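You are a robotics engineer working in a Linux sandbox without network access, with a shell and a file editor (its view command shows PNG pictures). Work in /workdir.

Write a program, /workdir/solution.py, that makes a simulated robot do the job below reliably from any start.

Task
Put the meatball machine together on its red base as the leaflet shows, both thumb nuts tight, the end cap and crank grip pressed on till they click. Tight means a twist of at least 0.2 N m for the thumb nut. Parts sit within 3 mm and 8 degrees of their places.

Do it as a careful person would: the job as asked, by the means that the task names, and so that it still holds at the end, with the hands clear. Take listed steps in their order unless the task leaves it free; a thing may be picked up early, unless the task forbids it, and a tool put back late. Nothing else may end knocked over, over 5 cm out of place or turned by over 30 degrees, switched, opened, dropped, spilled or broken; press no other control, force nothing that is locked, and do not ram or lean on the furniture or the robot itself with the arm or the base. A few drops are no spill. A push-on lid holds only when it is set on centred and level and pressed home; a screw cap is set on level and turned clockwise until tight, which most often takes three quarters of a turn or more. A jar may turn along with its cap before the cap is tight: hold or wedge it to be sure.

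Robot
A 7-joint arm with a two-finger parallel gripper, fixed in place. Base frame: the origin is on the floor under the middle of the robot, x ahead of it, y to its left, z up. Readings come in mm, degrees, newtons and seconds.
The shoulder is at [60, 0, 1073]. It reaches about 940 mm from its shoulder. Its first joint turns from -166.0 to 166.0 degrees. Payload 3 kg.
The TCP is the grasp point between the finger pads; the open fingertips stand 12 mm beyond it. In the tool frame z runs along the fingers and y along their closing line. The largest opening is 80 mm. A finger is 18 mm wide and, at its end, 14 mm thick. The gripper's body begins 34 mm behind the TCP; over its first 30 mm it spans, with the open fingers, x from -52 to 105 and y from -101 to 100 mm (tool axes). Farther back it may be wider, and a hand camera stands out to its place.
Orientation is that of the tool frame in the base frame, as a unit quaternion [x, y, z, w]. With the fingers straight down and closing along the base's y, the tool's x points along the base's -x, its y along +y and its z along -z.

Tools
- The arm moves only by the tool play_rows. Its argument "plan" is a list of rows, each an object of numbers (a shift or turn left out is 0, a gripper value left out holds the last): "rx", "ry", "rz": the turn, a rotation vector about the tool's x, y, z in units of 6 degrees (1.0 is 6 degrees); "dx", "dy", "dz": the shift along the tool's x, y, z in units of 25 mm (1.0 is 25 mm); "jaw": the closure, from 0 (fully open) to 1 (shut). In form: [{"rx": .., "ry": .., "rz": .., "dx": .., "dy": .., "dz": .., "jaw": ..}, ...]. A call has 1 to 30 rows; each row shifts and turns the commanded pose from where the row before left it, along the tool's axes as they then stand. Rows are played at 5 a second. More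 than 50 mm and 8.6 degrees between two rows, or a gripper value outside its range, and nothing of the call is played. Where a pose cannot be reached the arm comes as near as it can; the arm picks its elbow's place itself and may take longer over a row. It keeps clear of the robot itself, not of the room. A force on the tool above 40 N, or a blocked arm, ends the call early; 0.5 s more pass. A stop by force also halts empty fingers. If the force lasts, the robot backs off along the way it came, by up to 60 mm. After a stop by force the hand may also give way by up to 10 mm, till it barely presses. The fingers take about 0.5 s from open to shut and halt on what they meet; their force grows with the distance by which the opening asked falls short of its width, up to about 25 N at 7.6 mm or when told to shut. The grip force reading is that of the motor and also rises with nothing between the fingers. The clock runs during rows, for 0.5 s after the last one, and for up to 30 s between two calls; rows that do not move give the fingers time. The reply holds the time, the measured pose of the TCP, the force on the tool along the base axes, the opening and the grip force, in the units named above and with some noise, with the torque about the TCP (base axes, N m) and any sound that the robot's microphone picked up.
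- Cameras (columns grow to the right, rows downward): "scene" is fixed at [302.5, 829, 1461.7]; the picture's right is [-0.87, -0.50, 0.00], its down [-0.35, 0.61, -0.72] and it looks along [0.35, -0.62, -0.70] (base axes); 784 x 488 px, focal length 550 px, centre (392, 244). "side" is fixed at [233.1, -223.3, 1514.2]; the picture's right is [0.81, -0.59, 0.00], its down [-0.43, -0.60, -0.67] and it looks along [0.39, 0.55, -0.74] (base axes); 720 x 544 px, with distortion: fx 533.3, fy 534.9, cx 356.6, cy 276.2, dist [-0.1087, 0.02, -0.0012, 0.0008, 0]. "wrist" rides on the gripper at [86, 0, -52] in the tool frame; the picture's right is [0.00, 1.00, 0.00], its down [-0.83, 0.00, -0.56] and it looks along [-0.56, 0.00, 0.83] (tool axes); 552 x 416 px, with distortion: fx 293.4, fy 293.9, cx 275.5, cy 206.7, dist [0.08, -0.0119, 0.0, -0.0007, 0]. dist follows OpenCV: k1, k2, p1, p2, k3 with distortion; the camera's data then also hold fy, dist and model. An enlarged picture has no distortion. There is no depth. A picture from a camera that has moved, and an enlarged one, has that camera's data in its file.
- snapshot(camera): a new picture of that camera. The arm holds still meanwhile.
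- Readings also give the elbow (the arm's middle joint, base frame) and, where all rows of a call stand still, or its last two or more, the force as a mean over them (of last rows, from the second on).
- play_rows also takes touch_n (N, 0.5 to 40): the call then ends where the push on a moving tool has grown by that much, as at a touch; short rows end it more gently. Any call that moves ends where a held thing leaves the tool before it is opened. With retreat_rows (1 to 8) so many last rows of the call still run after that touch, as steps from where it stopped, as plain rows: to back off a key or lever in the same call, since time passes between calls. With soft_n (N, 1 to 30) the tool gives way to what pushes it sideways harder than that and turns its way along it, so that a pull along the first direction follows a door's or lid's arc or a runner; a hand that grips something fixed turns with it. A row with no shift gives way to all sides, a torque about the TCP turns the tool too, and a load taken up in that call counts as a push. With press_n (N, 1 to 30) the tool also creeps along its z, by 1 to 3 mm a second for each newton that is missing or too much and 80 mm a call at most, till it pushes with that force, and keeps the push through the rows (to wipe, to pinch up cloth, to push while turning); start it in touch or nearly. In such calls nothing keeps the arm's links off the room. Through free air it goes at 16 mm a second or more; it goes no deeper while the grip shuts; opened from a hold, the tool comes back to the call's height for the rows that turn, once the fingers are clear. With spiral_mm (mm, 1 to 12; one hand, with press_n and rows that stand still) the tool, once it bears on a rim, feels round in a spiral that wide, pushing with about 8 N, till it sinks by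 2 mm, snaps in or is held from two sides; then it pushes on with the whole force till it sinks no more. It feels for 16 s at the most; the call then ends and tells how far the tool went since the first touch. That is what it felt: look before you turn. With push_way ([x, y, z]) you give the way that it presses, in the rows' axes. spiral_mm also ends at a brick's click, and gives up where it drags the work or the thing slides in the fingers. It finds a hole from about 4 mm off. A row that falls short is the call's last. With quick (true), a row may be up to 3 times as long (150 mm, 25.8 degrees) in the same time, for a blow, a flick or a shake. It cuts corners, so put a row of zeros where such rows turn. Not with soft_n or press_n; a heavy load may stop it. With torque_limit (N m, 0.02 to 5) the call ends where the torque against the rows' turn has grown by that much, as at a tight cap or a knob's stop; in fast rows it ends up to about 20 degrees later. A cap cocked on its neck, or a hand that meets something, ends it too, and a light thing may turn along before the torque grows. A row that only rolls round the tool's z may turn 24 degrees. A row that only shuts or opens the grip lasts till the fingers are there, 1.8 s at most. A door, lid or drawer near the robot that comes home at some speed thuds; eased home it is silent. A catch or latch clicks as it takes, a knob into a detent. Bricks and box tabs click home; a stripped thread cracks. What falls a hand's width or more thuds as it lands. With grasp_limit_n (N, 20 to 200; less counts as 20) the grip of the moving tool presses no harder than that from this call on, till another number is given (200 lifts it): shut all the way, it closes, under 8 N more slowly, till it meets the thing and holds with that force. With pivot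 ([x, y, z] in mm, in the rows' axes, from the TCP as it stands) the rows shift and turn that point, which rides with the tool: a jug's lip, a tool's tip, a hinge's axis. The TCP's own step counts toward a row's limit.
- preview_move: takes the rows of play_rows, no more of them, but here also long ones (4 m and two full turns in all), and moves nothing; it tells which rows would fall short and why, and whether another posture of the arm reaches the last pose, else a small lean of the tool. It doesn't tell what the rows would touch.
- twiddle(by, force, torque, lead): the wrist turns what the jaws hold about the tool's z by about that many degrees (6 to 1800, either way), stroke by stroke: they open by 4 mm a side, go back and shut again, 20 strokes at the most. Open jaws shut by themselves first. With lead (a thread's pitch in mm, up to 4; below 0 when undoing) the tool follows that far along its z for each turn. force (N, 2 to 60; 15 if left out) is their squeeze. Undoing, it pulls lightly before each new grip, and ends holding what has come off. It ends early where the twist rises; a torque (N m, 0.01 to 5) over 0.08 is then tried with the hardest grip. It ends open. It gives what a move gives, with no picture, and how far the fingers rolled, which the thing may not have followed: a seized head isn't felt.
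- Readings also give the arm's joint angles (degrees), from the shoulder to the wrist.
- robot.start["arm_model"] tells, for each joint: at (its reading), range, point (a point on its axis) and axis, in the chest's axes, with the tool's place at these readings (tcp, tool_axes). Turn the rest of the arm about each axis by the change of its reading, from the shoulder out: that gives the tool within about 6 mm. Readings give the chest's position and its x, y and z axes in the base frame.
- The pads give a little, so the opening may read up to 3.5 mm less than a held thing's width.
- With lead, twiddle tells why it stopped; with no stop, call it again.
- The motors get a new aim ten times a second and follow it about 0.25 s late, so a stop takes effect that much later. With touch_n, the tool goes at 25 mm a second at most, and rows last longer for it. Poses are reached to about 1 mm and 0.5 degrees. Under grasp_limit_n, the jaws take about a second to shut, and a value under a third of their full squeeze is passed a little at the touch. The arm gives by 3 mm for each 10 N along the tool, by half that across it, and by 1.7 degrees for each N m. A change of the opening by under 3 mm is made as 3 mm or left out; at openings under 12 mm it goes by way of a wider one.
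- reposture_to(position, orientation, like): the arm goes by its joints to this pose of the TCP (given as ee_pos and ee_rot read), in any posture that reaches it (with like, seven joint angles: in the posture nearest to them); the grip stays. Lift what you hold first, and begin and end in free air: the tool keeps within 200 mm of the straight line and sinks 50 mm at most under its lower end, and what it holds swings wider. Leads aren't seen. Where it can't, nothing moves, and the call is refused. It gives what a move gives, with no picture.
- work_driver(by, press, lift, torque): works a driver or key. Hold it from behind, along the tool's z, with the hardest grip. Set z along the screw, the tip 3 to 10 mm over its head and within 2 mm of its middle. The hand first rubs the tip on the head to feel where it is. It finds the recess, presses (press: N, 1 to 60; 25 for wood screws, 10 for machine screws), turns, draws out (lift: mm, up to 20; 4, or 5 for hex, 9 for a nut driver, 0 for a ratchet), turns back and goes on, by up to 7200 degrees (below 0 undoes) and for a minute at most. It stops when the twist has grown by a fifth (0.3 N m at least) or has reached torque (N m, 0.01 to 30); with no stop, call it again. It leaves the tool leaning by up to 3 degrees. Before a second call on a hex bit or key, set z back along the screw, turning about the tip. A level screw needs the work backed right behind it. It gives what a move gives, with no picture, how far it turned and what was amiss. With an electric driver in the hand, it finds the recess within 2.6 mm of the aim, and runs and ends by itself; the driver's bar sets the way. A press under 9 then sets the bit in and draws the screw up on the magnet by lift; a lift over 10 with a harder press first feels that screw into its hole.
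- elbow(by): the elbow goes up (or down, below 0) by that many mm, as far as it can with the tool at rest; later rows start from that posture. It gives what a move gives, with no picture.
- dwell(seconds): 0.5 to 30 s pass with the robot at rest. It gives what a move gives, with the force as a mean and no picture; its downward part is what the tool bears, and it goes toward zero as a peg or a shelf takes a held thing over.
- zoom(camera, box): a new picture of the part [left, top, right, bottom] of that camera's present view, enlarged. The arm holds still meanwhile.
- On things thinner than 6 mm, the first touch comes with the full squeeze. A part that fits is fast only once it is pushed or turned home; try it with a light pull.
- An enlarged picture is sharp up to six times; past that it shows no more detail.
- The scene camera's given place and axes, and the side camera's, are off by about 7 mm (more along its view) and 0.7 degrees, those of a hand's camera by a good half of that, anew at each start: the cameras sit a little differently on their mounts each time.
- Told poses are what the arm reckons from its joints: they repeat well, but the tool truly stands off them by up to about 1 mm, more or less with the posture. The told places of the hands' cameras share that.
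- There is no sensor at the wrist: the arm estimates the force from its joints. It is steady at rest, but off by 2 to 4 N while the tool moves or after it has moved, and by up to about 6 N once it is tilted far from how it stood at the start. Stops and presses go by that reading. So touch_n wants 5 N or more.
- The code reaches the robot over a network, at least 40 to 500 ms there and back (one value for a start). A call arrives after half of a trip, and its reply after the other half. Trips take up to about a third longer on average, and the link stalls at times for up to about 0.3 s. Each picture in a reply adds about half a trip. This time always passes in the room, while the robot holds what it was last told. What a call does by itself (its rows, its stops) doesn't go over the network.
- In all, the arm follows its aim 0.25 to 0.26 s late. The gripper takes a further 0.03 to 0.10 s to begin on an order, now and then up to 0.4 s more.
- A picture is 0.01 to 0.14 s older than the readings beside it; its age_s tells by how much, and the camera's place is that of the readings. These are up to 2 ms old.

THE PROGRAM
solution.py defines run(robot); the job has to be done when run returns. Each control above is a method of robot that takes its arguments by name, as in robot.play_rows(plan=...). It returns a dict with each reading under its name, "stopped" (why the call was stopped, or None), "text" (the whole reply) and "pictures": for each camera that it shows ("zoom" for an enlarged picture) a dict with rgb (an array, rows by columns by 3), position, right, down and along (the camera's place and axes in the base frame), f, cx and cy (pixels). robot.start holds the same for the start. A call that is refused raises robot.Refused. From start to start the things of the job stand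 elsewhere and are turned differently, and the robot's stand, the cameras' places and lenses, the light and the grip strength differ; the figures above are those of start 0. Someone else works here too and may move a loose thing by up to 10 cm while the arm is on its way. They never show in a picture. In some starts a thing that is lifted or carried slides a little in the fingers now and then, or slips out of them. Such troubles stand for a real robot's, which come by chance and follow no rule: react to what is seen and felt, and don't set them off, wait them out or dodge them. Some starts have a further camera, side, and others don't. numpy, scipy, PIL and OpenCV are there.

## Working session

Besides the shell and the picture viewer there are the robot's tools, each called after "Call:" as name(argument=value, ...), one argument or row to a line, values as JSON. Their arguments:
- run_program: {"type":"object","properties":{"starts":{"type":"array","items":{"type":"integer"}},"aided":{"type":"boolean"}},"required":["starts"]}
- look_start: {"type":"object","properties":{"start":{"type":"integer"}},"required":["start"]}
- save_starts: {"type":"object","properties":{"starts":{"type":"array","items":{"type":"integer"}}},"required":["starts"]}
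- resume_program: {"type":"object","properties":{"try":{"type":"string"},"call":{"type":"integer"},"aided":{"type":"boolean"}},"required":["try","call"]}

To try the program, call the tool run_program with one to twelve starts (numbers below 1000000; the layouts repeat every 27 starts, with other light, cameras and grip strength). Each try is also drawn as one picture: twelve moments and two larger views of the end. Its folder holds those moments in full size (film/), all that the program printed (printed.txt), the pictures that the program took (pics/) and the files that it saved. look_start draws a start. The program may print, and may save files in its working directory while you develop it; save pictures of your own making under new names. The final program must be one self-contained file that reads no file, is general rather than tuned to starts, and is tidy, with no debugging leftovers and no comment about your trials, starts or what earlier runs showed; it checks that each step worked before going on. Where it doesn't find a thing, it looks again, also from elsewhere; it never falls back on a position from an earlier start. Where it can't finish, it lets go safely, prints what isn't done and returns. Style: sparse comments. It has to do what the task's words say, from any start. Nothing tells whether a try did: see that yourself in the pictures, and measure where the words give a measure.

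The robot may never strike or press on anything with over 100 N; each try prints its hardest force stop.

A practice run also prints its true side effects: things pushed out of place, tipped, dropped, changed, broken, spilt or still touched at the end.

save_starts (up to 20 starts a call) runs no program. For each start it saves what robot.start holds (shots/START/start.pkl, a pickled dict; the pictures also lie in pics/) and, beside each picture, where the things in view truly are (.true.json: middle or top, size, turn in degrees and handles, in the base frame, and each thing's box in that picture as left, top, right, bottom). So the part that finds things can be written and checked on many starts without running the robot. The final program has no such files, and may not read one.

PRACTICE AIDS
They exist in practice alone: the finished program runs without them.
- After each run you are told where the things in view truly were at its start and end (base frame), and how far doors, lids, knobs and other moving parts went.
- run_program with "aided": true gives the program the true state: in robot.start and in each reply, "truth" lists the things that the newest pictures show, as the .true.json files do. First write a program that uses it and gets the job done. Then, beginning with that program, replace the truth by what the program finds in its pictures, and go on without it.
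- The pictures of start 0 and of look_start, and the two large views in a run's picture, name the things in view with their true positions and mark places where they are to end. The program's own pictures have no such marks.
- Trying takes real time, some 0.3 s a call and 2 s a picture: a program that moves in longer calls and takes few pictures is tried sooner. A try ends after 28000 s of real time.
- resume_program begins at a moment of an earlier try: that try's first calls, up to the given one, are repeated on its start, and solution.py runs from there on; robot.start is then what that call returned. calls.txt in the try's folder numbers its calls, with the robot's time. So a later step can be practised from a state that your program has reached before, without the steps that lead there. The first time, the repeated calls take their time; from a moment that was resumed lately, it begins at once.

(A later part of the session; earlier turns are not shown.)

```bash
cd /workdir; cat dev/p5_kin.py dev/p6_world.py dev/p6b_plan.py
```

```text
# ---------------------------------------------------------------- the arm's geometry

class Kinematics:
    REST = np.array([0.0, 10, 0, 110, 0, 65, -45])

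    def __init__(self, start):
        model = start['arm_model']
        chest = frame(np.array(start['chest axes']).T, start['chest position'])
        self.zero = np.array(model['at'], float)
        self.low, self.high = np.array(model['range'], float).T
        self.points = apply(chest, model['point'])
        self.axes = unit(model['axis']) @ chest[:3, :3].T
        self.tool = chest @ frame(Rotation.from_matrix(np.array(model['tool_axes']).T).as_matrix(), model['tcp'])
        self.shoulder = self.points[0]
        cross = np.array([np.cross(np.eye(3), a) for a in self.axes])
        self.twist = np.zeros((2, 7, 4, 4))
        for k, rot in enumerate((cross, cross @ cross)):
            self.twist[k, :, :3, :3] = rot
            self.twist[k, :, :3, 3] = -np.einsum('nij,nj->ni', rot, self.points)

    def links(self, q):
        """How far each link is moved from where it stood at the start."""
        a = np.radians(q - self.zero)[:, None, None]
        moves = np.eye(4) + np.sin(a) * self.twist[0] + (1 - np.cos(a)) * self.twist[1]
        for i in range(1, 7):
            moves[i] = moves[i - 1] @ moves[i]
        return moves

    def forward(self, q):
        return self.links(q)[6] @ self.tool

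    def joints(self, moves):
        return (np.einsum('nij,nj->ni', moves[:, :3, :3], self.points) + moves[:, :3, 3],
                np.einsum('nij,nj->ni', moves[:, :3, :3], self.axes))

    def solve(self, goal, seed, relax=0.0, margin=4, rounds=40):
        """Joint angles for a tool pose, or None. With relax the spare freedom goes toward an easy posture."""
        low, high = self.low + margin, self.high - margin
        q = np.clip(seed, low, high)
        for i in range(rounds):
            moves = self.links(q)
            pose = moves[6] @ self.tool
            miss = np.r_[goal[:3, 3] - pose[:3, 3], 300 * cv2.Rodrigues(goal[:3, :3] @ pose[:3, :3].T)[0].ravel()]
            size = np.linalg.norm(miss)
            if size < 0.3 and (not relax or i > 12):
                return q
            points, axes = self.joints(moves)
            jac = np.r_[np.cross(axes, pose[:3, 3] - points).T, 300 * axes.T] * (np.pi / 180)
            miss *= min(1, 150 / max(size, 1e-9))
            drift = np.zeros(7)
            if relax and i < 12:
                drift = relax * (self.REST - q) * (0, 0, 1, 0, 0.3, 0, 0)
                drift += 3 * relax * (np.maximum(low + 15 - q, 0) - np.maximum(q - high + 15, 0))
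            for _ in range(2):
                step = drift + jac.T @ np.linalg.solve(jac @ jac.T + (0.002 + size * 0.004) * np.eye(6), miss - jac @ drift)
                stuck = ((q <= low) & (step < 0)) | ((q >= high) & (step > 0))
                if not stuck.any():
                    break
                jac, drift = jac * ~stuck, drift * ~stuck
            q = np.clip(q + step, low, high)
        return None

    def may_reach(self, goal):
        wrist = goal[:3, 3] - 207 * goal[:3, 2] - self.shoulder
        along = wrist @ goal[:3, 2]
        return math.hypot(along, math.sqrt(wrist @ wrist - along ** 2) - 88) < 716

    def postures(self, goal):
        """Elbow-up postures that reach a tool pose, the easiest first."""
        if not self.may_reach(goal):
            return []
        wrist, found = goal[:3, 3] - 207 * goal[:3, 2] - self.shoulder, []
        for roll in (0, 110, -110):
            seed = self.REST.copy()
            seed[0], seed[4] = math.degrees(math.atan2(wrist[1], wrist[0])), roll
            pose = self.forward(seed)
            spare = heading(inv(pose) @ swing(goal[:3, 2], pose[:3, 2]) @ goal)
            seed[6] += wrap(spare * np.sign(self.axes[6] @ self.tool[:3, 2]))
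            q = self.solve(goal, seed, relax=0.6)
            if q is not None and abs(q[2]) < 75 and not any(np.abs(q - p).max() < 25 for p in found):
                found.append(q)
                if self.strain(q) < 1:
                    break
        return sorted(found, key=self.strain)

    def swivels(self, goal, q):
        """Other postures for the same tool pose, with the elbow ever farther to either side."""
        ends = {1: q, -1: q}
        for _, side in itertools.product(range(5), ends):
            if ends[side] is not None:
                ends[side] = self.solve(goal, ends[side] + (0, 0, 22 * side, 0, 0, 0, 0))
                if ends[side] is not None:
                    yield ends[side]

    def strain(self, q):
        near = np.maximum(0, 1 - np.minimum(q - self.low, self.high - q) / 25)
        return (q[2] / 60) ** 2 + (q[4] / 120) ** 2 + 3 * np.sum(near ** 2) + 3 * max(0, 1 - (q[3] - 25) / 25) ** 2


# ---------------------------------------------------------------- what is where, and what would collide

HAND = Shape([Block((-23, -103, -112), (23, 103, -34)), Block((-32, -60, -112), (32, 60, -62)),
              Block((-53, -18, -86), (-29, 18, -47)), Block((75, -15, -87), (107, 15, -50)),
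              Block((20, -6, -100), (80, 6, -65)), Block((-25, -92, -155), (25, 106, -112)), rod(46, -265, -112)])
# Balls that cover the forearm: how far back from the wrist, how far aside, and the radius.
FOREARM = np.array([(0, -8, 54), (0, 35, 54), (0, 78, 56), (60, 82, 46), (120, 72, 44), (175, 30, 58), (230, 0, 62),
                    (300, 0, 65), (390, 0, 80)])


@functools.cache
def fingers(opening, travel=0):
    """The fingers at an opening, with the room that they pass through in closing by travel."""
    def pair(x, near, far, z0, z1):
        near, far = (opening - travel) / 2 + near, opening / 2 + far
        return Block((-x, near, z0), (x, far, z1)), Block((-x, -far, z0), (x, -near, z1))
    return Shape([*pair(9, 0, 14.6, -9, 12), *pair(10, 7, 21, -17, -9), *pair(10.5, 11, 27, -34, -17)])


def corners(shape):
    if 'corners' not in shape.cache:
        shape.cache['corners'] = np.array([c for s in shape.solids for c in itertools.product(*zip(s.lo, s.hi))])
    return shape.cache['corners']


class World:
    def __init__(self, base):
        self.base = self.board = base
        self.poses = {}
        self.fitted = []
        self.clutter = np.zeros((0, 3))
        self.doubts = []  # places that want another look
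        self.mishaps = []  # poses of the tool in which a grip has failed
        self.rim = np.concatenate([p for p, _ in BOARD.solids[0].creases(3) if p[:, 2].min() == 0])

    def seat(self, name):
        if name == 'crank grip' and 'crank' in self.fitted:
            return self.base @ turn(EZ, heading(inv(self.base) @ self.poses['crank'])) @ shift(STEPS[name].seat)
        return self.base @ shift(STEPS[name].seat)

    def is_set_on(self, name):
        """Whether a part is in its seat, or so on top of it that it can be screwed or pressed home."""
        off, middle = inv(self.seat(name)) @ self.poses[name], shape_of(name).middle
        x, y, z = apply(off, middle) - middle
        turned = abs(wrap(heading(off), 360 / len(likenesses(kind_of(name)))))
        return math.hypot(x, y) < 3.5 and -3 < z < STEPS[name].proud + 2.2 and max(angle(off[:3, 2], EZ), turned) < 7.6

    def move_machine(self, move):
        self.base = move @ self.base
        self.poses.update({name: move @ self.poses[name] for name in self.fitted})

    def lose(self, name, point):
        self.poses.pop(name, None)
        self.doubts.append(point)

    def missing(self):
        return [name for name in STEPS if name not in self.poses]

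    def before(self, name):
        """The world as it will be when this part's turn comes."""
        future = copy.copy(self)
        future.fitted = list(STEPS)[:list(STEPS).index(name)]
        future.poses = {**self.poses, **{other: self.seat(other) for other in future.fitted if other not in self.fitted}}
        return future

    def loose(self):
        return [name for name in self.poses if name not in self.fitted]

    def machine(self):
        return [(BASE, self.base)] + [(shape_of(name), self.poses[name]) for name in self.fitted]

    def top(self):
        return max(apply(pose, shape.hi)[2] for shape, pose in self.machine())

    def things(self, skip=()):
        fixed = [(BASE, self.base), (HOLDERS, self.board)]
        return fixed + [(shape_of(name), pose) for name, pose in self.poses.items() if name not in skip]

    def cloud(self, skip=()):
        return np.concatenate([apply(pose, shape.skin()) for shape, pose in self.things(skip)]
                              + [apply(self.board, self.rim), self.clutter])

    def height(self, points):
        """How far points are above the board or, beside it, the table."""
        p = apply(inv(self.board), points)
        return p[..., 2] + 10 * np.any((p[..., :2] < BOARD.lo[:2]) | (p[..., :2] > BOARD.hi[:2]), -1)

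    def has_room_for(self, shape, pose):
        """Whether a part can be there: neither sunk into anything nor afloat."""
        skin = apply(pose, shape.skin())
        rooms = [other.nearest(apply(inv(where), skin), 10) for other, where in self.things()]
        inside = sum(np.mean(other.distance(apply(inv(where), skin)) < 0) for other, where in self.things())
        return inside < 0.2 and -6 < min(*rooms, self.height(skin).min()) < 4

    def hand_room(self, cloud, tool, opening, cap):
        local = apply(inv(tool), cloud)
        for shape in (fingers(round(opening)), HAND):
            cap = min(shape.nearest(local, cap), self.height(apply(tool, corners(shape))).min())
        return cap

    def part_room(self, cloud, shape, pose, cap):
        return min(shape.nearest(apply(inv(pose), cloud), cap), self.height(apply(pose, shape.skin())).min())

    def arm_room(self, cloud, kinematics, q):
        points, axes = kinematics.joints(kinematics.links(q))
        back = axes[4] * np.sign(axes[4] @ (points[3] - points[5]))
        balls, radii = points[5] + FOREARM[:, :2] @ (back, axes[5]), FOREARM[:, 2]
        near = within(cloud, balls.min(0) - 110, balls.max(0) + 110)
        apart = np.linalg.norm(near[:, None] - balls, axis=2).min(0, initial=110)
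        return np.min(np.minimum(apart, self.height(balls)) - radii)


def kind_of(name):
    return name.rstrip('12 ')


def shape_of(name):
    return SHAPES[kind_of(name)]


def leaflet_points(base, views):
    """Points on the card that leans behind the board, found by its red drawings; if it isn't, on where it may stand."""
    spots = np.c_[np.r_[RED_DRAWINGS, RED_DRAWINGS + (-40, 35)], np.zeros(2 * len(RED_DRAWINGS))]
    reds = [cv2.GaussianBlur((tints(v.rgb)[0] > 0.3).astype(np.float32), (0, 0), v.focal[0] / 70) for v in views]
    lean, pose = turn(EX, 60), base @ shift(0, 220, -6)
    for scale in (1, 0.1):
        places = scale * np.array(list(itertools.product(range(-300, 301, 6), range(-100, 121, 5), [0])))
        found = []
        for yaw in scale * np.arange(-30, 31, 2):
            points = apply(pose, places[:, None] + apply(turn(EZ, yaw) @ lean, spots))
            seen = np.mean([cv2.remap(red, v.project(points)[0].astype(np.float32), None, cv2.INTER_LINEAR)
                            for red, v in zip(reds, views)], 0)
            score = seen @ np.repeat((1, -1), len(RED_DRAWINGS)) / len(RED_DRAWINGS)
            found.append((score.max(), pose @ shift(places[score.argmax()]) @ turn(EZ, yaw)))
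        score, pose = max(found, key=lambda f: f[0])
    pose, half = (pose, 214) if score > 0.08 else (base @ shift(0, 170, -6), 380)
    return apply(pose @ lean, list(itertools.product(np.linspace(-half, half, 100), np.r_[-4:60:4, 60:305:8], [0])))


def cloth_points(base, views):
    """Points on any heap of red cloth beside the board."""
    cell, heights = 8, np.arange(-5, 160, 10)
    grid = np.stack(np.meshgrid(np.arange(-720, 720, cell), np.arange(-260, 400, cell), heights, indexing='ij'), -1)
    votes, against = np.zeros((2, *grid.shape[:3]))
    for view in views:
        red = cv2.morphologyEx((tints(view.rgb)[0] > 0.45).astype(np.uint8), cv2.MORPH_CLOSE, np.ones((15, 15), np.uint8))
        red = np.maximum(2 * view.masked(), red)
        uv, depth = view.project(apply(base, grid))
        seen = view.inside(uv) & (depth > 50)
        value = red[tuple(np.where(seen, uv[..., k], 0).astype(int) for k in (1, 0))]
        votes += seen & (value == 1)
        against += seen & (value == 0)
    solid = (votes > 0) & (against == 0)
    foot = solid[..., 0] & np.any(np.abs(grid[:, :, 0, :2] - BOARD.middle[:2]) > (BOARD.hi - BOARD.middle)[:2] - 20, -1)
    foot = cv2.morphologyEx(foot.astype(np.uint8), cv2.MORPH_OPEN, np.ones((5, 5), np.uint8))
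    solid &= (heights < 15 + 1.3 * cell * cv2.distanceTransform(foot, cv2.DIST_L2, 3)[..., None]) & (foot[..., None] > 0)
    inner = solid & np.roll(solid, -1, 2)
    for axis, step in itertools.product((0, 1), (1, -1)):
        inner &= np.roll(solid, step, axis)
    return apply(base, grid[solid & ~inner])


# ---------------------------------------------------------------- choosing a grip

Grip = collections.namedtuple('Grip', 'cost pose width')
Stand = collections.namedtuple('Stand', 'cost tool opening posture')
Plan = collections.namedtuple('Plan', 'cost name grip pick lift goal final')
APPROACH = 85


@functools.cache
def grips(kind):
    """Poses of the tool in a part's frame that hold it, the soundest first."""
    shape, found = SHAPES[kind], []
    for width, (x0, x1), (z0, z1), cost, at, tilts in STRIPS[kind]:
        strip = np.array(list(itertools.product(np.arange(x0, x1 + 1, 2), [0], np.arange(z0, z1 + 0.1, 0.5))))
        heights = np.arange(z1 + 5.5, z0 + 1, -max(1.5, (z1 - z0) / (3 if cost else 5)))
        for tilt, x, z in itertools.product(tilts, np.linspace(x0, x1, 1 + (x1 - x0) // 15), heights):
            for spot in [(0, 0, 2)] + [(0, 0, 7), (4, 0, 7), (-4, 0, 7)] * (abs(tilt) > 20):
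                pose = shift(x, 0, z) @ DOWN @ turn(EY, tilt) @ shift(-np.array(spot))
                p = apply(inv(pose), strip)
                touch = strip[(np.abs(p[:, 0]) < 8.5) & (p[:, 2] > -8) & (p[:, 2] < 12.01), 2]
                length = np.ptp(touch) if len(touch) else 0
                if length < min(4.5, z1 - z0):
                    continue
                pose = at @ pose
                skin = apply(inv(pose), shape.skin())
                if HAND.nearest(skin, 4) < 3 or fingers(math.ceil(width + 1.5)).nearest(skin, 1) < -0.4:
                    continue
                lever = np.linalg.norm(np.cross(apply(pose, spot) - BALANCE.get(kind, shape.middle), pose[:3, 1]))
                found.append(Grip(cost + min(abs(tilt), 90) / 40 + 8 / length + lever / 40 + 0.1 * (spot[2] > 2), pose, width))
    return sorted(found, key=lambda grip: grip.cost)


def likenesses(kind):
    """The turns about its axis after which a part can be held, and put in its place, just the same."""
    count = {'crank': 1, 'carrier plate': 2, 'bridge bar': 2}.get(kind, 24)
    return np.array([turn(EZ, 360 * i / count) for i in range(count)])


class Site:
    """A place where a part is to be taken up or set down, with the hand's best stand there for each grip."""

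    def __init__(self, world, kinematics, name, pose, lift, taking, skip=()):
        self.world, self.kinematics, self.name, self.pose, self.taking = world, kinematics, name, pose, taking
        cloud = world.cloud((name, *skip))
        self.cloud = cloud[(np.linalg.norm(cloud - pose[:3, 3], axis=1) < 330) & (world.height(cloud) > 2)]
        self.own = apply(pose, shape_of(name).skin())
        self.lift = np.outer(np.linspace(0, 1, 2 + int(np.linalg.norm(lift) / 14))[1:], lift)
        self.known = {}

    def stand(self, grip, turns):
        key = grip.pose.tobytes(), turns.tobytes()
            self.known[key] = self.reach(self.openings(self.pose @ turns @ grip.pose, grip.width))

    def path(self, tool):
        """The shifts of the hand that must be free, the farthest last."""
        return np.r_[self.lift, np.outer((12, 25, 45, APPROACH), -tool[:3, 2])] if self.taking else self.lift

    def openings(self, tools, width):
        """The tool poses that leave room for the hand, each with its cost and the opening."""
        outline = np.r_[corners(HAND), corners(fingers(round(width)))]
        tools = tools[tools[:, 2, 2] < -0.15]
        heights = self.world.height(outline @ tools[:, :3, :3].transpose(0, 2, 1) + tools[:, None, :3, 3])
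        for tool in filter(self.kinematics.may_reach, tools[heights.min(1, initial=9) > 1.2]):
            points, shifts = apply(inv(tool), self.cloud), np.r_[[(0, 0, 0)], self.path(tool)] @ tool[:3, :3]

            def swept(shape, cap, points=points, shifts=shifts):
                near = within(points, shape.lo - cap + shifts.min(0), shape.hi + cap + shifts.max(0))
                cap = shape.nearest(near, cap)
                return cap if cap < 1.2 else shape.nearest((near - shifts[1:, None]).reshape(-1, 3), cap)

            body = swept(HAND, 9) - 1
            for spare, loss in ((14, 0), (8, 0.5), (5, 2)) * int(body > 1.2):
                opening = min(80, max(13, round(width + spare)))
                jaws = fingers(opening, opening - round(width))
                room = min(swept(jaws, body), 2 * self.world.height(apply(tool, corners(jaws))).min() - 1)
                if room > 1.2 and swept(fingers(opening), 1, apply(inv(tool), self.own), np.outer((0, 6, 12, 20, 30), -EZ)) > 0.5:
                    loss += 3 * sum(np.all(np.less(gap(tool, other), (8, 25))) for other in self.world.mishaps)
                    yield (8 - room) ** 2 / 20 + loss + (angle(tool[:3, 2], -EZ) / 55) ** 3, tool, opening
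                    if room > 4:
                        break

    def reach(self, options):
        arm, best = self.kinematics, None
        for cost, tool, opening in sorted(options, key=lambda option: option[0]):
            if best and cost >= best.cost - 0.2:
                break
            for first in arm.postures(tool):
                for q in itertools.chain([first], arm.swivels(tool, first)):
                    room = self.world.arm_room(self.cloud, arm, q)
                    far = arm.solve(shift(self.path(tool)[-1]) @ tool, q) if room > 5 else None
                    if far is not None and np.abs(far - q).max() < 50 and self.world.arm_room(self.cloud, arm, (q + far) / 2) > 5:
                        total = cost + max(arm.strain(q), arm.strain(far)) + max(0, 25 - room) / 8
                        if not best or total < best.cost:
                            best = Stand(total, tool, opening, far)
                    if room > 20:
                        break
        return best


class Planner:
    def __init__(self, world, kinematics):
        self.world, self.kinematics = world, kinematics

    def way_out(self, name, skip=()):
        """The direction in which a part can be lifted clear, or None if another lies on it."""
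        skin = apply(self.world.poses[name], shape_of(name).skin())

        def free(way, things):
            counts = np.array([[np.count_nonzero(shape.distance(apply(inv(pose), skin + way * d)) < 0)
                                for d in (0, 3, 6, 10, 14, 19, 25, 32, 40, 50)] for shape, pose in things] + [[0] * 10])
            return np.all(counts <= counts[:, :1] + 3)

        others = self.world.things((name, *skip))
        if free(EZ, others[2:]):
            return EZ
        ways = ((turn(EZ, azimuth) @ turn(EY, slope))[:3, 2] for slope in (20, 40) for azimuth in range(0, 360, 45))
        return next((way for way in ways if free(way, others)), None)

    def source(self, name, skip=()):
        way, pose = self.way_out(name, skip), self.world.poses[name]
        on_machine = np.all(np.abs(apply(inv(self.world.base), pose[:3, 3])[:2]) < BASE.hi[:2])
        rise = max(50, self.world.top() + 14 - pose[2, 3]) if on_machine else 50
        return None if way is None else Site(self.world, self.kinematics, name, pose, rise * way, True, skip)

    def target(self, name, pose, final=False):
        """The site at which a part is set down; in the machine it comes down from above the tallest thing there."""
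        rise = self.world.top() + 14 - pose[2, 3] if final else 60
        return Site(self.world, self.kinematics, name, pose, rise * EZ, False)

    def plan(self, source, target, final=False, square=False):
        """A grip with which a part can be taken from one site to another; with square it keeps its turn, up to right angles."""
        kind, best = kind_of(source.name), None
        turns = likenesses(kind)
        for grip in grips(kind):
            if best and grip.cost > best.grip.cost + 0.55 * (best.cost - best.grip.cost) - 0.1:
                break
            if final and kind == 'thumb nut' and grip.pose[2, 2] > -0.999:
                continue
            if max((site.pose @ turns @ grip.pose)[:, 2, 2].min() for site in (source, target)) > -0.15:
                continue
            for some in [turns[i::6] for i in range(6)] if square else [turns]:
                pick = source.stand(grip, some)
                place = pick and target.stand(grip, some)
                if place and (not best or grip.cost + pick.cost + place.cost < best.cost):
                    best = Plan(grip.cost + pick.cost + place.cost, source.name, grip, pick, source.lift[-1],
                                place.tool @ inv(grip.pose), final)
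        return best

    def hardship(self, source):
        """The cost of the easiest way to take a part up at all."""
        least = math.inf
        for grip in grips(kind_of(source.name)) if source else ():
            if grip.cost > 0.6 * least:
                break
            stand = source.stand(grip, likenesses(kind_of(source.name)))
            least = min(least, grip.cost + stand.cost) if stand else least
        return least

    def can_take(self, source):
        return self.hardship(source) < math.inf

    def shut_in(self):
        """The loose parts that will be hard to get at when their turn comes, and how hard."""
        near = [name for name in self.world.loose() if gap(self.world.poses[name], self.world.base)[0] < 260]
        planners = {name: Planner(self.world.before(name), self.kinematics) for name in near}
        costs = {name: planner.hardship(planner.source(name)) for name, planner in planners.items()}
        return {name: cost for name, cost in costs.items() if cost > 6}

    def free_spots(self, name, avoid):
        """Places on the board with much room around them and within easy reach, the best first."""
        spots = apply(self.world.board, list(itertools.product(range(-310, 311, 20), range(-150, 81, 20), [0])))
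        cloud = self.world.cloud((name,))[::7]
        cloud = np.r_[cloud[self.world.height(cloud) > 3], np.reshape(avoid, (-1, 3))]
        room = np.array([np.min(np.linalg.norm((cloud - spot)[:, :2], axis=1) - 0.3 * self.world.height(cloud)) for spot in spots])
        cost = np.abs(np.linalg.norm((spots - self.kinematics.shoulder)[:, :2], axis=1) - 560) / 150 - np.minimum(room, 80) / 25
        chosen = []
        for spot in spots[np.argsort(cost)]:
            if len(chosen) < 4 and all(np.linalg.norm(spot - other) > 70 for other in chosen):
                chosen.append(spot)
        return chosen

    def resting_poses(self, name, now, avoid=()):
        """Poses in which a part can be laid aside; lying, its top points toward the robot if it may."""
        kind, shape, cloud = kind_of(name), shape_of(name), self.world.cloud((name,))
        tilts = list(STANCES.get(kind, (0,)))
        tilts.sort(key=lambda tilt: abs(tilt - angle(now[:3, 2], EZ)) > 70)
        spots = self.free_spots(name, avoid)
        for tilt in tilts:
            yaws = (0, 45, -45, 90, -90, 135, -135, 180) if tilt or kind in FLAT else (0,)
            for (_, yaw), (_, spot) in sorted(itertools.product(enumerate(yaws), enumerate(spots)), key=lambda p: p[0][0] + 3 * p[1][0]):
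                x, y, _ = self.kinematics.shoulder - spot
                pose = turn(EZ, math.degrees(math.atan2(y, x)) + yaw) @ turn(EY, tilt) @ shift(-shape.middle)
                pose = shift(spot - apply(pose, shape.skin())[:, 2].min() * EZ) @ pose
                if shape.nearest(apply(inv(pose), cloud), 10) > 8:
                    yield pose

    def lay_aside(self, source, onward=None, avoid=()):
        """A plan to put a part down on a free spot: if possible one from which it can be taken to the site onward."""
        name, spare = source.name, None
        for pose in itertools.islice(self.resting_poses(name, source.pose, avoid), 14):
            if onward and spare and not self.plan(Site(self.world, self.kinematics, name, pose, 50 * EZ, True), onward):
                continue
            plan = self.plan(source, self.target(name, pose))
            if plan and (not onward or spare or self.plan(Site(self.world, self.kinematics, name, pose, 50 * EZ, True), onward)):
                return plan
            spare = spare or plan
        return spare

    def next_move(self, name):
        """The plan that takes a part to its goal or, failing that, one that makes way for such a plan."""
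        source, target = self.source(name), self.target(name, self.world.seat(name), True)
        if source:
            plan = kind_of(name) == 'die plate' and self.plan(source, target, True, True) or self.plan(source, target, True)
            plan = plan or self.can_take(source) and self.lay_aside(source, target)
            if plan:
                return plan
        skin = apply(self.world.poses[name], shape_of(name).skin())
        apart = {other: shape_of(other).nearest(apply(inv(self.world.poses[other]), skin), 130)
                 for other in self.world.loose() if other != name}
        near = sorted((other for other in apart if apart[other] < 130), key=apart.get)[:4]
        for some in [(other,) for other in near] + [tuple(near)] * (len(near) > 1):
            if self.can_take(self.source(name, some)):
                for other in some:
                    source = self.source(other)
                    plan = self.can_take(source) and self.lay_aside(source, avoid=skin[::20])
                    if plan:
                        return plan
        return None
```

```bash
cd /workdir; cat dev/p7_arm.py dev/d_log.py dev/lg.sh dev/mk.sh dev/lib.py dev/sub.py
```

```text
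# ---------------------------------------------------------------- moving and looking

EMPTY = 0.4


class Trouble(Exception):
    """A step didn't go as planned."""


class Refusal(Trouble):
    """The robot wouldn't take an order."""


def pose_of(reading):
    return frame(Rotation.from_quat(reading['ee_rot']).as_matrix(), reading['ee_pos'])


class Arm:
    def __init__(self, robot):
        self.robot, self.reading = robot, robot.start
        self.kinematics = Kinematics(robot.start)
        self.aim = self.pose
        self.mount = Mount()
        self.wide = robot.start['pictures']['wrist']
        self.camera = inv(self.pose) @ View(self.wide, self.mount).told
        self.world = None
        self.held = None  # a part's name, and its pose in the tool's frame
        self.exit = self.pose[:3, 3], EZ  # the last point in free air, and the direction that leads back to it
        self.heard = ''

    @property
    def pose(self):
        return pose_of(self.reading)

    @property
    def q(self):
        return np.array(self.reading['joint angles'], float)

    @property
    def width(self):
        return self.reading['width']

    @property
    def carried(self):
        return self.pose @ self.held[1]

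    def call(self, control, **arguments):
        try:
            reply = getattr(self.robot, control)(**arguments)
        except self.robot.Refused as refusal:
            raise Refusal(f'{control} was refused: {refusal}') from refusal
        self.reading = {**self.reading, **reply}
        self.heard += str(reply.get('heard') or '')
        if reply['stopped'] or 'press_n' in arguments:
            self.aim = self.pose
        if self.held and self.width < EMPTY:
            name, pose = self.held[0], self.carried
            self.held = None
            self.world.lose(name, pose[:3, 3])
            raise Trouble(f'the {kind_of(name)} slipped out of the fingers')
        return reply

    def play(self, rows, **options):
        """Plays rows and returns why they were stopped, if they were."""
        for i in range(0, len(rows), 30):
            stopped = self.call('play_rows', plan=rows[i:i + 30], **options)['stopped']
            if stopped:
                return stopped
        return None

    def line(self, *goals, step=40, degrees=8, **options):
        rows = []
        for goal in goals:
            n = max(1, math.ceil(max(np.array(gap(self.aim, goal)) / (step, degrees))))
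            poses = [blend(self.aim, goal, i / n) for i in range(n + 1)]
            for a, b in zip(poses, poses[1:]):
                move = inv(a) @ b
                values = (*move[:3, 3] / 25, *np.degrees(rotvec(move)) / 6)
                rows.append(dict(zip(('dx', 'dy', 'dz', 'rx', 'ry', 'rz'), map(float, values))))
            self.aim = goal
        return self.play(rows, **options)

    def roll(self, degrees, step=24, **options):
        """Turns the tool about its own axis, clockwise as seen from behind."""
        count = max(1, math.ceil(abs(degrees) / step))
        self.aim = self.aim @ turn(EZ, degrees)
        return self.play([{'rz': float(degrees) / count / 6}] * count, **options)

    def creep(self, goal, speed=25, touch=8, clear=False):
        """A straight move that ends at a touch. Returns whether it did; with clear, a touch is a Trouble."""
        distance, twist = gap(self.aim, goal)
        stopped = (distance > 0.3 or twist > 0.2) and self.line(goal, step=speed / 5, degrees=speed / 10, touch_n=touch)
        if stopped and clear:
            raise Trouble(f'the move was stopped: {stopped}')
        return bool(stopped)

    def back_out(self, touch=15):
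        point, way = self.exit
        self.creep(shift(way * max(0, way @ (point - self.pose[:3, 3]))) @ self.pose, touch=touch, clear=True)

    def jaws(self, opening):
        self.play([{'jaw': float(np.clip(1 - opening / 80, 0, 1))}])

    def settle(self, goal):
        """In free air: takes up what is left between the measured pose and the goal, beyond the joints' play."""
        for _ in range(2):
            distance, twist = gap(self.pose, goal)
            if distance < 1.2 and twist < 0.8:
                break
            self.aim = blend(self.pose, goal, min(0.5, 0.6 / distance))
            self.line(goal)

    def repose(self, q, splits=3):
        """Moves the joints straight to a posture, in halves where the tool would swing wide or dip."""
        goal, half, reply = self.kinematics.forward(q), (self.q + q) / 2, None
        path = np.array([self.kinematics.forward(p)[:3, 3] for p in np.linspace(self.q, q, 9)])
        swings = np.linalg.norm(path - np.linspace(path[0], path[-1], 9), axis=1).max() > 150
        if not splits or not swings and path[:, 2].min() > path[[0, -1], 2].min() - 35:
            with contextlib.suppress(Refusal if splits else ()):
                reply = self.call('reposture_to', position=goal[:3, 3].tolist(), like=q.tolist(),
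                                  orientation=Rotation.from_matrix(goal[:3, :3]).as_quat().tolist())
        if reply is None:
            self.repose(half, splits - 1)
            self.repose(q, splits - 1)
        elif reply['stopped'] or gap(self.pose, goal)[0] > 5:
            self.aim = self.pose
            raise Trouble(f"the arm didn't get there: {reply['stopped']}")
        self.aim = goal

    def room(self, cloud, q, cap):
        tool = self.kinematics.forward(q)
        cap = min(self.world.hand_room(cloud, tool, self.width, cap), self.world.arm_room(cloud, self.kinematics, q) + 10)
        if self.held:
            cap = self.world.part_room(cloud, shape_of(self.held[0]), tool @ self.held[1], cap)
        return cap

    def sweep_is_free(self, cloud, a, b, margin):
        """Checks a move by the joints; only its ends may be nearer to things than the margin."""
        span = max(float(np.abs(b - a) @ (13, 13, 8, 9, 5, 5, 2.5)), 1)
        ends = min(margin, self.room(cloud, a, margin) - 2), min(margin, self.room(cloud, b, margin) - 2)
        done = 0
        while done < span:
            room = self.room(cloud, a + (b - a) * done / span, 50)
            if room < min(margin, ends[0] + 0.1 * done, ends[1] + 0.1 * (span - done)):
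                return False
            done += max(8, room)
        return True

    def raised(self, q, lift):
        tool = self.kinematics.forward(q)
        inward = unit((self.kinematics.shoulder - tool[:3, 3]) * (1, 1, 0))
        for lean in (0, 0.3, 0.7):
            up = self.kinematics.solve(shift(lift * (EZ + lean * inward)) @ tool, q)
            if up is not None and np.abs(up - q).max() < 60:
                return up
        return None

    def travel(self, q, way_back=EZ):
        """Goes to a posture by the joints, over whatever is in the way."""
        cloud, self.exit = self.world.cloud(), (np.zeros(3), EZ)
        here, free = self.q, functools.partial(self.sweep_is_free, cloud, margin=22)
        lifts = (0, 60, 130, 220)
        starts, ends = ({lift: self.raised(end, lift) if lift else end for lift in lifts} for end in (here, q))
        for up, down in sorted(itertools.product(lifts, lifts), key=lambda p: sum(p) + 50 * np.count_nonzero(p)):
            a, b = starts[up], ends[down]
            if a is not None and b is not None and free(a, b) and free(here, a) and free(b, q):
                for via in [a] * bool(up) + [b] * bool(down) + [q]:
                    self.repose(via)
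                self.exit = self.aim[:3, 3], way_back
                return
        raise Trouble('no free way for the arm')

    def effort(self, q):
        return np.abs((q - self.q) * (1.3, 1.3, 1.3, 1, 1, 1, 1)).max() / 90 + self.kinematics.strain(q)

    def vantage(self, target, directions, distances):
        """The easiest posture from which the hand camera sees the target from one of these directions."""
        cloud, options = self.world.cloud(), []
        for distance in distances:
            for way, roll in itertools.product(directions, range(0, 360, 40)):
                camera = shift(target + unit(way) * distance) @ swing(EZ, -unit(way)) @ turn(EZ, roll) @ turn(EX, -8)
                tool = camera @ inv(self.camera)
                if angle(tool[:3, 2], -EZ) < 50:
                    options.append((gap(tool, self.pose)[1] / 90 + gap(tool, self.pose)[0] / 600, tool))
            found = []
            for _, tool in sorted(options, key=lambda o: o[0]):
                if self.world.hand_room(cloud, tool, 80, 30) >= 30:
                    found += [q for q in self.kinematics.postures(tool)[:1] if self.room(cloud, q, 30) >= 25]
                if len(found) >= 5:
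                    break
            if found:
                return min(found, key=self.effort)
            options = []
        return None

    def window(self, points):
        """The part of the hand camera's present picture that holds these points."""
        p = self.wide
        q = apply(inv(self.pose @ self.camera @ self.mount.fix), points)
        xy = np.clip(q[:, :2] / np.maximum(q[:, 2:], 5), -1.2, 1.2)
        r2 = np.sum(xy ** 2, 1, keepdims=True)
        k = p.get('dist', (0, 0))
        uv = xy * (1 + k[0] * r2 + k[1] * r2 ** 2) * p['f'] + (p['cx'], p['cy'])
        size = np.array(p['rgb'].shape[1::-1])
        return np.clip(uv.min(0), 0, size), np.clip(uv.max(0), 0, size), size

    def zoom(self, middle, half, size):
        middle = np.clip(middle, half, size - half)
        box = np.r_[middle - half, middle + half]
        return self.call('zoom', camera='wrist', box=[int(round(v)) for v in box])['pictures']['zoom']

    def picture(self, points, tiles=1):
        """An enlarged picture of these points, pieced together from up to tiles x tiles pictures."""
        lo, hi, size = self.window(points)
        half = size * np.clip(np.max((hi - lo) / size) / tiles * (1.06 if tiles > 1 else 1), 1 / 6, 1) / 2
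        counts = np.clip(np.ceil((hi - lo) / (1.9 * half)), 1, tiles).astype(int)
        middles = [np.linspace(a + h, b - h, n) if n > 1 else [(a + b) / 2] for a, b, h, n in zip(lo, hi, half, counts)]
        shots = [self.zoom(np.array(m), half, size) for m in itertools.product(*middles)]
        view = View(shots[0] if len(shots) == 1 else stitch(shots), self.mount)
        view.blockers = [(fingers(round(self.width)), self.pose)]
        return view


def stitch(shots):
    """Joins pictures that were taken from one pose."""
    focal = float(np.median([s['f'] for s in shots]))
    spans = np.array([[(np.array(corner) - (s['cx'], s['cy'])) / s['f'] for corner in ((0, 0), s['rgb'].shape[1::-1])]
                      for s in shots])
    centre = -spans[:, 0].min(0) * focal
    size = tuple(int(v) for v in spans[:, 1].max(0) * focal + centre)
    total, weight = 0, 1e-6
    for s in shots:
        k = focal / s['f']
        warp = np.array([[k, 0, centre[0] - k * s['cx']], [0, k, centre[1] - k * s['cy']]])
        fade = cv2.distanceTransform(np.pad(np.ones(np.array(s['rgb'].shape[:2]) - 4, np.uint8), 2), cv2.DIST_C, 3)
        fade = cv2.warpAffine(np.minimum(fade, 12), warp, size)[..., None]
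        total = total + fade * cv2.warpAffine(s['rgb'][..., :3], warp, size, flags=cv2.INTER_CUBIC, borderMode=cv2.BORDER_REPLICATE)
        weight = weight + fade
    rgb = cv2.inpaint((total / weight + 0.5).astype(np.uint8), (weight[..., 0] < 0.01).astype(np.uint8), 1, cv2.INPAINT_NS)
    return {**shots[0], 'rgb': rgb, 'f': focal, 'fy': focal, 'cx': centre[0], 'cy': centre[1]}



# ======== development wrapper
import pickle, time, os, traceback, glob
np.set_printoptions(precision=1, suppress=True, linewidth=200)
class Dev: n = 0; calls = 0; job = None; t0 = time.time(); truth = {}; pend = []; logf = None; quiet = False
def log(*a):
    Dev.logf = Dev.logf or open('log.txt', 'w')
    print('[%d %.0fs/%.0f]' % (Dev.calls, Dev.job.arm.reading['t'], time.time() - Dev.t0), *a, file=Dev.logf, flush=True)
def rel(T):
    T = inv(Dev.job.world.base) @ T
    return '(%.1f %.1f %.1f | %.1f %.1f yaw %.0f)' % (*T[:3, 3], *np.degrees(np.arcsin(np.clip(T[:2, 2], -1, 1))), heading(T))
def vs_truth(name, T):
    ts = [t for t in Dev.truth.get(kind_of(name), [])]
    if not ts: return ''
    m = apply(T, shape_of(name).middle); t = min(ts, key=lambda t: np.linalg.norm(m - t['centre']))
    return 'err %s tilt %s' % (Dev.job.world.base[:3, :3].T @ (m - t['centre']), t['tilt'])
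def flush():
    job = Dev.job
    for v, meta in Dev.pend:
        w = job.world
        items = [(shape_of(n), T) for n, T in w.poses.items()] + [(BASE, w.base)]
        held = [(shape_of(job.arm.held[0]), meta['tool'] @ job.arm.held[1])] if job.arm.held else []
        bl, v.blockers = v.blockers, v.blockers[:1]
        S = 2; im = cv2.resize(v.rgb, None, fx=S, fy=S, interpolation=cv2.INTER_CUBIC)
        for k, (sh, T) in enumerate(items + held):
            if v.inside(v.project(apply(T, sh.skin()[::30]))[0]).any():
                for u in v.outline(sh, T, 1.5, [x for j, x in enumerate(items + held) if j != k])[1]:
                    cv2.circle(im, tuple(np.round((u * S + .5) * 4).astype(int).tolist()), 4, (0, 255, 0) if k < len(items) else (255, 0, 255), -1, cv2.LINE_AA, 2)
        v.blockers = bl
        cv2.imwrite('v%03d.jpg' % meta['n'], cv2.resize(im, None, fx=1 / S, fy=1 / S, interpolation=cv2.INTER_AREA)[..., ::-1], [1, 88])
        meta.update(poses=dict(w.poses), fitted=list(w.fitted), base=w.base, board=w.board, held=job.arm.held, fix=job.arm.mount.fix)
        pickle.dump(meta, open('v%03d.pkl' % meta['n'], 'wb'))
    Dev.pend = []
_call, _picture = Arm.call, Arm.picture
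def call(self, control, **a):
    if control != 'zoom' and Dev.job.world is not None: flush()
    try: r = _call(self, control, **a)
    except Refusal as e: log('    REFUSED', e); raise
    except Trouble: Dev.calls += 1; log('   ', control, 'DROP', self.reading['stopped'], rel(self.pose)); raise
    Dev.calls += 1
    if r.get('truth'):
        for k in {t['name'] for t in r['truth']}: Dev.truth[k] = [t for t in r['truth'] if t['name'] == k]
    extra = {k: v for k, v in r.items() if k not in Dev.keys and not k.startswith(('joints allow', 'mean force')) and 'times;' not in k}
    if control == 'reposture_to': extra['dq'] = np.abs(self.q - a['like']).max().round(1); extra['q'] = self.q.round()
    if control != 'zoom':
        opts = {k: v for k, v in a.items() if k not in ('plan', 'position', 'orientation', 'like')}
        log('   ', control, len(a.get('plan', ())), opts, rel(self.pose) if Dev.job.world else '', 'F', np.array(r.get('ft_force', ())), 'Tz', r.get('ft_torque', (0,) * 3)[2], 'w', r.get('width'), (r['stopped'] or '').replace('the force on the tool changed by as much as was asked', 'TOUCH').split('; the commanded')[0], extra or '')
    if 'press_n' in a: log('      TEXT', ' / '.join(l for l in r['text'].split('\n') if not l.startswith(('ee_', 'joint', 'elbow', 'chest', 'ft_force', 't:'))))
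    return r
def picture(self, points, tiles=1):
    v = _picture(self, points, tiles); Dev.n += 1
    Dev.pend.append((v, dict(n=Dev.n, tag='', png=cv2.imencode('.png', v.rgb)[1], told=v.told, focal=v.focal, centre=v.centre, tool=self.pose, width=self.width, q=self.q, truth=dict(Dev.truth))))
    log('    picture v%03d' % Dev.n, 'f %.0f' % v.focal[0])
    return v
Arm.call, Arm.picture = call, picture
def wrap_(cls, name, before=None, after=None):
    f = getattr(cls, name)
    def g(self, *a, **k):
        if before: before(self, *a, **k)
        try: r = f(self, *a, **k)
        except Trouble as t:
            log('  TROUBLE in', name, t); raise
        if after: after(self, r, *a, **k)
        return r
    setattr(cls, name, g)
def save_state(job, name):
    w = job.world
    pickle.dump(dict(t=job.arm.reading['t'], base=w.base, board=w.board, poses=w.poses, fitted=w.fitted, clutter=w.clutter, fix=job.arm.mount.fix, doubts=w.doubts, mishaps=w.mishaps,
                     aim=job.arm.aim, shut_in=job.shut_in, start=Dev.start), open('state%04d.pkl' % Dev.calls, 'wb'))
    log('ADVANCE', name, 'grip force', job.arm.reading['grasp_force'])
wrap_(Job, 'advance', save_state)
wrap_(Job, 'recover', lambda j: log('RECOVER'))
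wrap_(Job, 'take', lambda j, p: log('  TAKE', p.name, 'final' if p.final else 'aside', 'cost %.1f w %.1f open %d tau %.0f' % (p.cost, p.grip.width, p.pick.opening, angle(p.grip.pose[:3, 2], -EZ)), rel(j.world.poses[p.name]), 'q', p.pick.posture.round()),
      lambda j, r, p: r or log('  NOT TAKEN'))
wrap_(Job, 'grasp', after=lambda j, r, *a: log('  grasped w %.1f force %.1f' % (j.arm.width, j.arm.reading['grasp_force'])))
def where(n):
    T = Dev.job.world.poses.get(n)
    return 'LOST' if T is None else rel(T) + ' ' + vs_truth(n, T)
def qs():
    q, Dev.q = Dev.q, []
    return ' '.join('%.0f' % (100 * v) for v in q[-12:])
wrap_(Scout, 'resting', lambda *a: qs(), lambda s, r, name, *a: log('  resting', qs(), where(name)))
_quality, _support = quality, support
def quality(*a):
    Dev.q.append(_quality(*a)); return Dev.q[-1]
def support(*a):
    Dev.s.append(_support(*a)); return Dev.s[-1]
Dev.q, Dev.s = [], []
def pre_hold(j, *a): Dev.hold = j.arm.held[1]; Dev.q = []
def post_hold(j, r, *a):
    d = j.arm.held[1] @ inv(Dev.hold); m = shape_of(j.arm.held[0]).middle
    log('  hold q', qs(), 'moved', apply(j.arm.held[1], m) - apply(Dev.hold, m), 'rot', np.degrees(rotvec(d)), rel(j.arm.carried), vs_truth(j.arm.held[0], j.arm.carried))
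wrap_(Job, 'check_hold', pre_hold, post_hold)
def pre_sight(s, v): Dev.s = []; Dev.b = s.world.base
wrap_(Scout, 'sight_machine', pre_sight, lambda s, r, v: log('  sight', r, ' '.join('%.2f/%.0f' % x for x in Dev.s), 'moved', (inv(Dev.b) @ s.world.base)[:3, 3], 'total', (inv(s.world.board) @ s.world.base)[:3, 3], '%.1f' % heading(inv(s.world.board) @ s.world.base)))
wrap_(Job, 'gates', after=lambda j, r, *a: log('  gates', *[rel(g) for g in r]))
wrap_(Job, 'lower', after=lambda j, r, *a: log('  LOWER short %.1f' % (j.arm.carried[2, 3] - r[2, 3]), rel(j.arm.carried)))
wrap_(Job, 'ease_in', after=lambda j, r, *a: log('  EASED', rel(j.arm.carried)))
wrap_(Job, 'bring', after=lambda j, r, *a: log('  brought, open %d' % r[1], rel(j.arm.pose), 'q', j.arm.q.round()))
wrap_(Job, 'square_up', after=lambda j, r: log('  SQUARED', rel(j.world.poses['feed spindle'])))
wrap_(Scout, 'inspect', lambda *a: qs(), lambda s, r, n: log('  INSPECT', n, 'up %.1f' % r, 'q', qs(), where(n), [(t['centre'], t['yaw']) for t in Dev.truth.get(kind_of(n), [])]))
wrap_(Scout, 'look_near', lambda s, p: log('LOOK NEAR', apply(inv(s.world.base), p), 'missing', s.world.missing()) or setattr(Dev, 'miss', s.world.missing()),
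      lambda s, r, p: log('  looked', [(n, where(n)) for n in Dev.miss], 'missing', s.world.missing()))
wrap_(Scout, 'set_up', after=lambda s, r, st: log('SET UP', s.world.base[:3, 3], heading(s.world.base), 'missing', s.world.missing()))
def resumed(scout, pictures):
    job, S = Dev.job, Dev.S
    job.arm.aim = S['aim']; job.arm.mount.fix = S['fix']
    w = job.arm.world = World(S.get('board', S['base'])); w.base, w.poses, w.fitted, w.clutter = S['base'], S['poses'], S['fitted'], S['clutter']
    w.doubts, w.mishaps = S.get('doubts', []), S.get('mishaps', [])
    Planner.shut_in = lambda p: S['shut_in']
def run(robot):
    Dev.keys = set(robot.start) | {'stopped', 'text', 'pictures', 'truth'}
    Dev.start = dict(robot.start)
    try:
        if robot.start['t'] > 0:
            files = sorted(glob.glob('/workdir/runs/*/state*.pkl'), key=os.path.getmtime, reverse=True)
            f, S = next((f, S) for f in files for S in [pickle.load(open(f, 'rb'))] if abs(S['t'] - robot.start['t']) < 1.5 and np.linalg.norm(S['aim'][:3, 3] - robot.start['ee_pos']) < 3)
            now, robot.start, Dev.start, Dev.S = robot.start, S['start'], S['start'], S
            Dev.keys |= set(S['start'])
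            job = Dev.job = Job(robot); job.arm.reading = {**S['start'], **now}
            Dev.calls = int(f[-8:-4]); log('RESUMED', f); Scout.set_up = resumed
        else:
            job = Dev.job = Job(robot)
        job.run()
    except Exception:
        log(traceback.format_exc()); print(traceback.format_exc()[-600:])
    flush(); print('fitted', len(Dev.job.world.fitted), 'robot %.0f s, real %.0f s' % (Dev.job.arm.reading['t'], time.time() - Dev.t0))
#!/bin/bash
# lg.sh run [full]
if [ -n "$2" ]; then sed -e 's/{.stopped in row.*//' /workdir/runs/$1/log.txt | cut -c1-210; else grep -v -e ' play_rows ' -e ' picture v' -e '^  File' -e '^    ' /workdir/runs/$1/log.txt | cut -c1-200; fi
#!/bin/bash
cd /workdir/dev; cat p[0-9]*.py "$@" > ../solution.py; python3 -m py_compile ../solution.py && wc -l ../solution.py
import pickle,glob,sys,time,json,os
for f in sorted(glob.glob('/workdir/dev/p[0-9]*.py')): exec(compile(open(f).read(),f,'exec'))
sys.path.insert(0,'/workdir/dev'); from mont import mont
np.set_printoptions(precision=2,suppress=True,linewidth=170)
def draw(v,items,step=1.5,col=(0,255,0)):
    S=2; im=cv2.resize(v.rgb,None,fx=S,fy=S,interpolation=cv2.INTER_CUBIC)
    for sh,T in items:
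        for u in v.outline(sh,T,step)[1]: cv2.circle(im,tuple(np.round((u*S+.5)*4).astype(int).tolist()),4,col,-1,cv2.LINE_AA,2)
    return cv2.resize(im,None,fx=1/S,fy=1/S,interpolation=cv2.INTER_AREA)
def truth(s):
    T={}
    for f in glob.glob(f'/workdir/shots/{s}/pics/*.true.json'):
        for t in json.load(open(f))['things']: T[(t['name'],tuple(t['centre']))]=t
    return list(T.values())
def true_base(s):
    c=[t for t in truth(s) if t['name']=='carrier plate'][0]
    return shift(c['centre'][0],c['centre'][1],750)@turn(EZ,c['yaw'])@shift(0,107,0)
def mkview(d,mount):
    T=d['told']
    v=View(dict(rgb=d['rgb'],right=T[:3,0],down=T[:3,1],along=T[:3,2],position=T[:3,3],f=d['focal'][0],fy=d['focal'][1],cx=d['centre'][0],cy=d['centre'][1]),mount)
    v.blockers=[(fingers(round(d['width'])),d['tool'])]; v.tag=d['tag']; v.tool=d['tool']
    return v
def survey(s):
    D=pickle.load(open(glob.glob(f'/workdir/runs/00[67]_start{s}/survey.pkl')[0],'rb'))
    m=Mount(); return D['base'],[mkview(d,m) for d in D['views']],m
def ringfit(shape,sets,slack=.5):
    """per lathe vertex: dr,dz"""
    R=[]
    for V,T in sets:
        for v in V:
            rows=v.evidence([(shape,T)],2.5)
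            if len(rows)<5: continue
            st=descend(rows,rows[:,3:6],np.full(3,8.0),np.zeros(3),np.zeros(3),[.7,.5,.5])
            rows[:,7:11]-=(rows[:,3:6]@st)[:,None]
            rows[:,:3]=apply(inv(T),rows[:,:3]); rows[:,3:6]=rows[:,3:6]@T[:3,:3]; R.append(rows)
    R=np.concatenate(R)
    for so in (*shape.solids,*shape.holes):
        if isinstance(so,Lathe):
            d=R[:,:2]-so.at[:2]; r=np.hypot(*d.T)
            for r0,z0 in so.outline:
                k=(abs(r-r0)<.01)&(abs(R[:,2]-z0)<.01)
                if k.sum()<20: continue
                J=np.c_[np.sum(d[k]/r[k,None]*R[k,3:5],1),R[k,5]]
                st=descend(R[k],J,np.full(2,1.),np.zeros(2),np.zeros(2),np.geomspace(1.2,slack*.7,20))
                print(f'  at {so.at[0]:.0f} r {r0:.1f} z {z0:.1f} -> {r0+st[0]:.2f} {z0+st[1]:.2f} n {k.sum()} agree {agreement(R[k],J@st,slack).max(1).mean():.2f}')
        elif isinstance(so,Block):
            for z0 in (so.lo[2],so.hi[2]):
                k=(abs(R[:,2]-z0)<.01)&np.all((R[:,:2]>so.lo[:2]-.01)&(R[:,:2]<so.hi[:2]+.01),1)&np.any((abs(R[:,:2]-so.lo[:2])<.01)|(abs(R[:,:2]-so.hi[:2])<.01),1)
                if k.sum()<20: continue
                J=np.c_[(abs(R[k,0]-so.lo[0])<.01)*R[k,3],(abs(R[k,0]-so.hi[0])<.01)*R[k,3],(abs(R[k,1]-so.lo[1])<.01)*R[k,4],(abs(R[k,1]-so.hi[1])<.01)*R[k,4],R[k,5]]
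                st=descend(R[k],J,np.full(5,1.),np.zeros(5),np.zeros(5),np.geomspace(1.2,slack*.7,20))
                print('  block',so.lo,so.hi,'z',z0,'->',np.r_[so.lo[0],so.hi[0],so.lo[1],so.hi[1],z0]+st,k.sum(),f'{agreement(R[k],J@st,slack).max(1).mean():.2f}')
def calibrated(s):
    b0,V,m=survey(s); P,m.fix=pickle.load(open(f'/tmp/cal{s}.pkl','rb')); return V,P
def loadv(run,n):
    m=pickle.load(open(f'/workdir/runs/{run}/v{n:03d}.pkl','rb')); mt=Mount(); mt.fix=m['fix']
    m['rgb']=cv2.imdecode(m['png'],1); v=mkview(m,mt)
    w=World(m.get('board',m['base'])); w.base=m['base']; w.poses=dict(m['poses']); w.fitted=list(m['fitted'])
    if m['held']: v.blockers.append((shape_of(m['held'][0]),m['tool']@m['held'][1]))
    return v,w,m
def sub(f,a,b,n=1):
    f='/workdir/dev/'+f
    s=open(f).read(); assert s.count(a)>=1,(f,a); assert n==0 or s.count(a)==1,('many',f,a); open(f,'w').write(s.replace(a,b))
```

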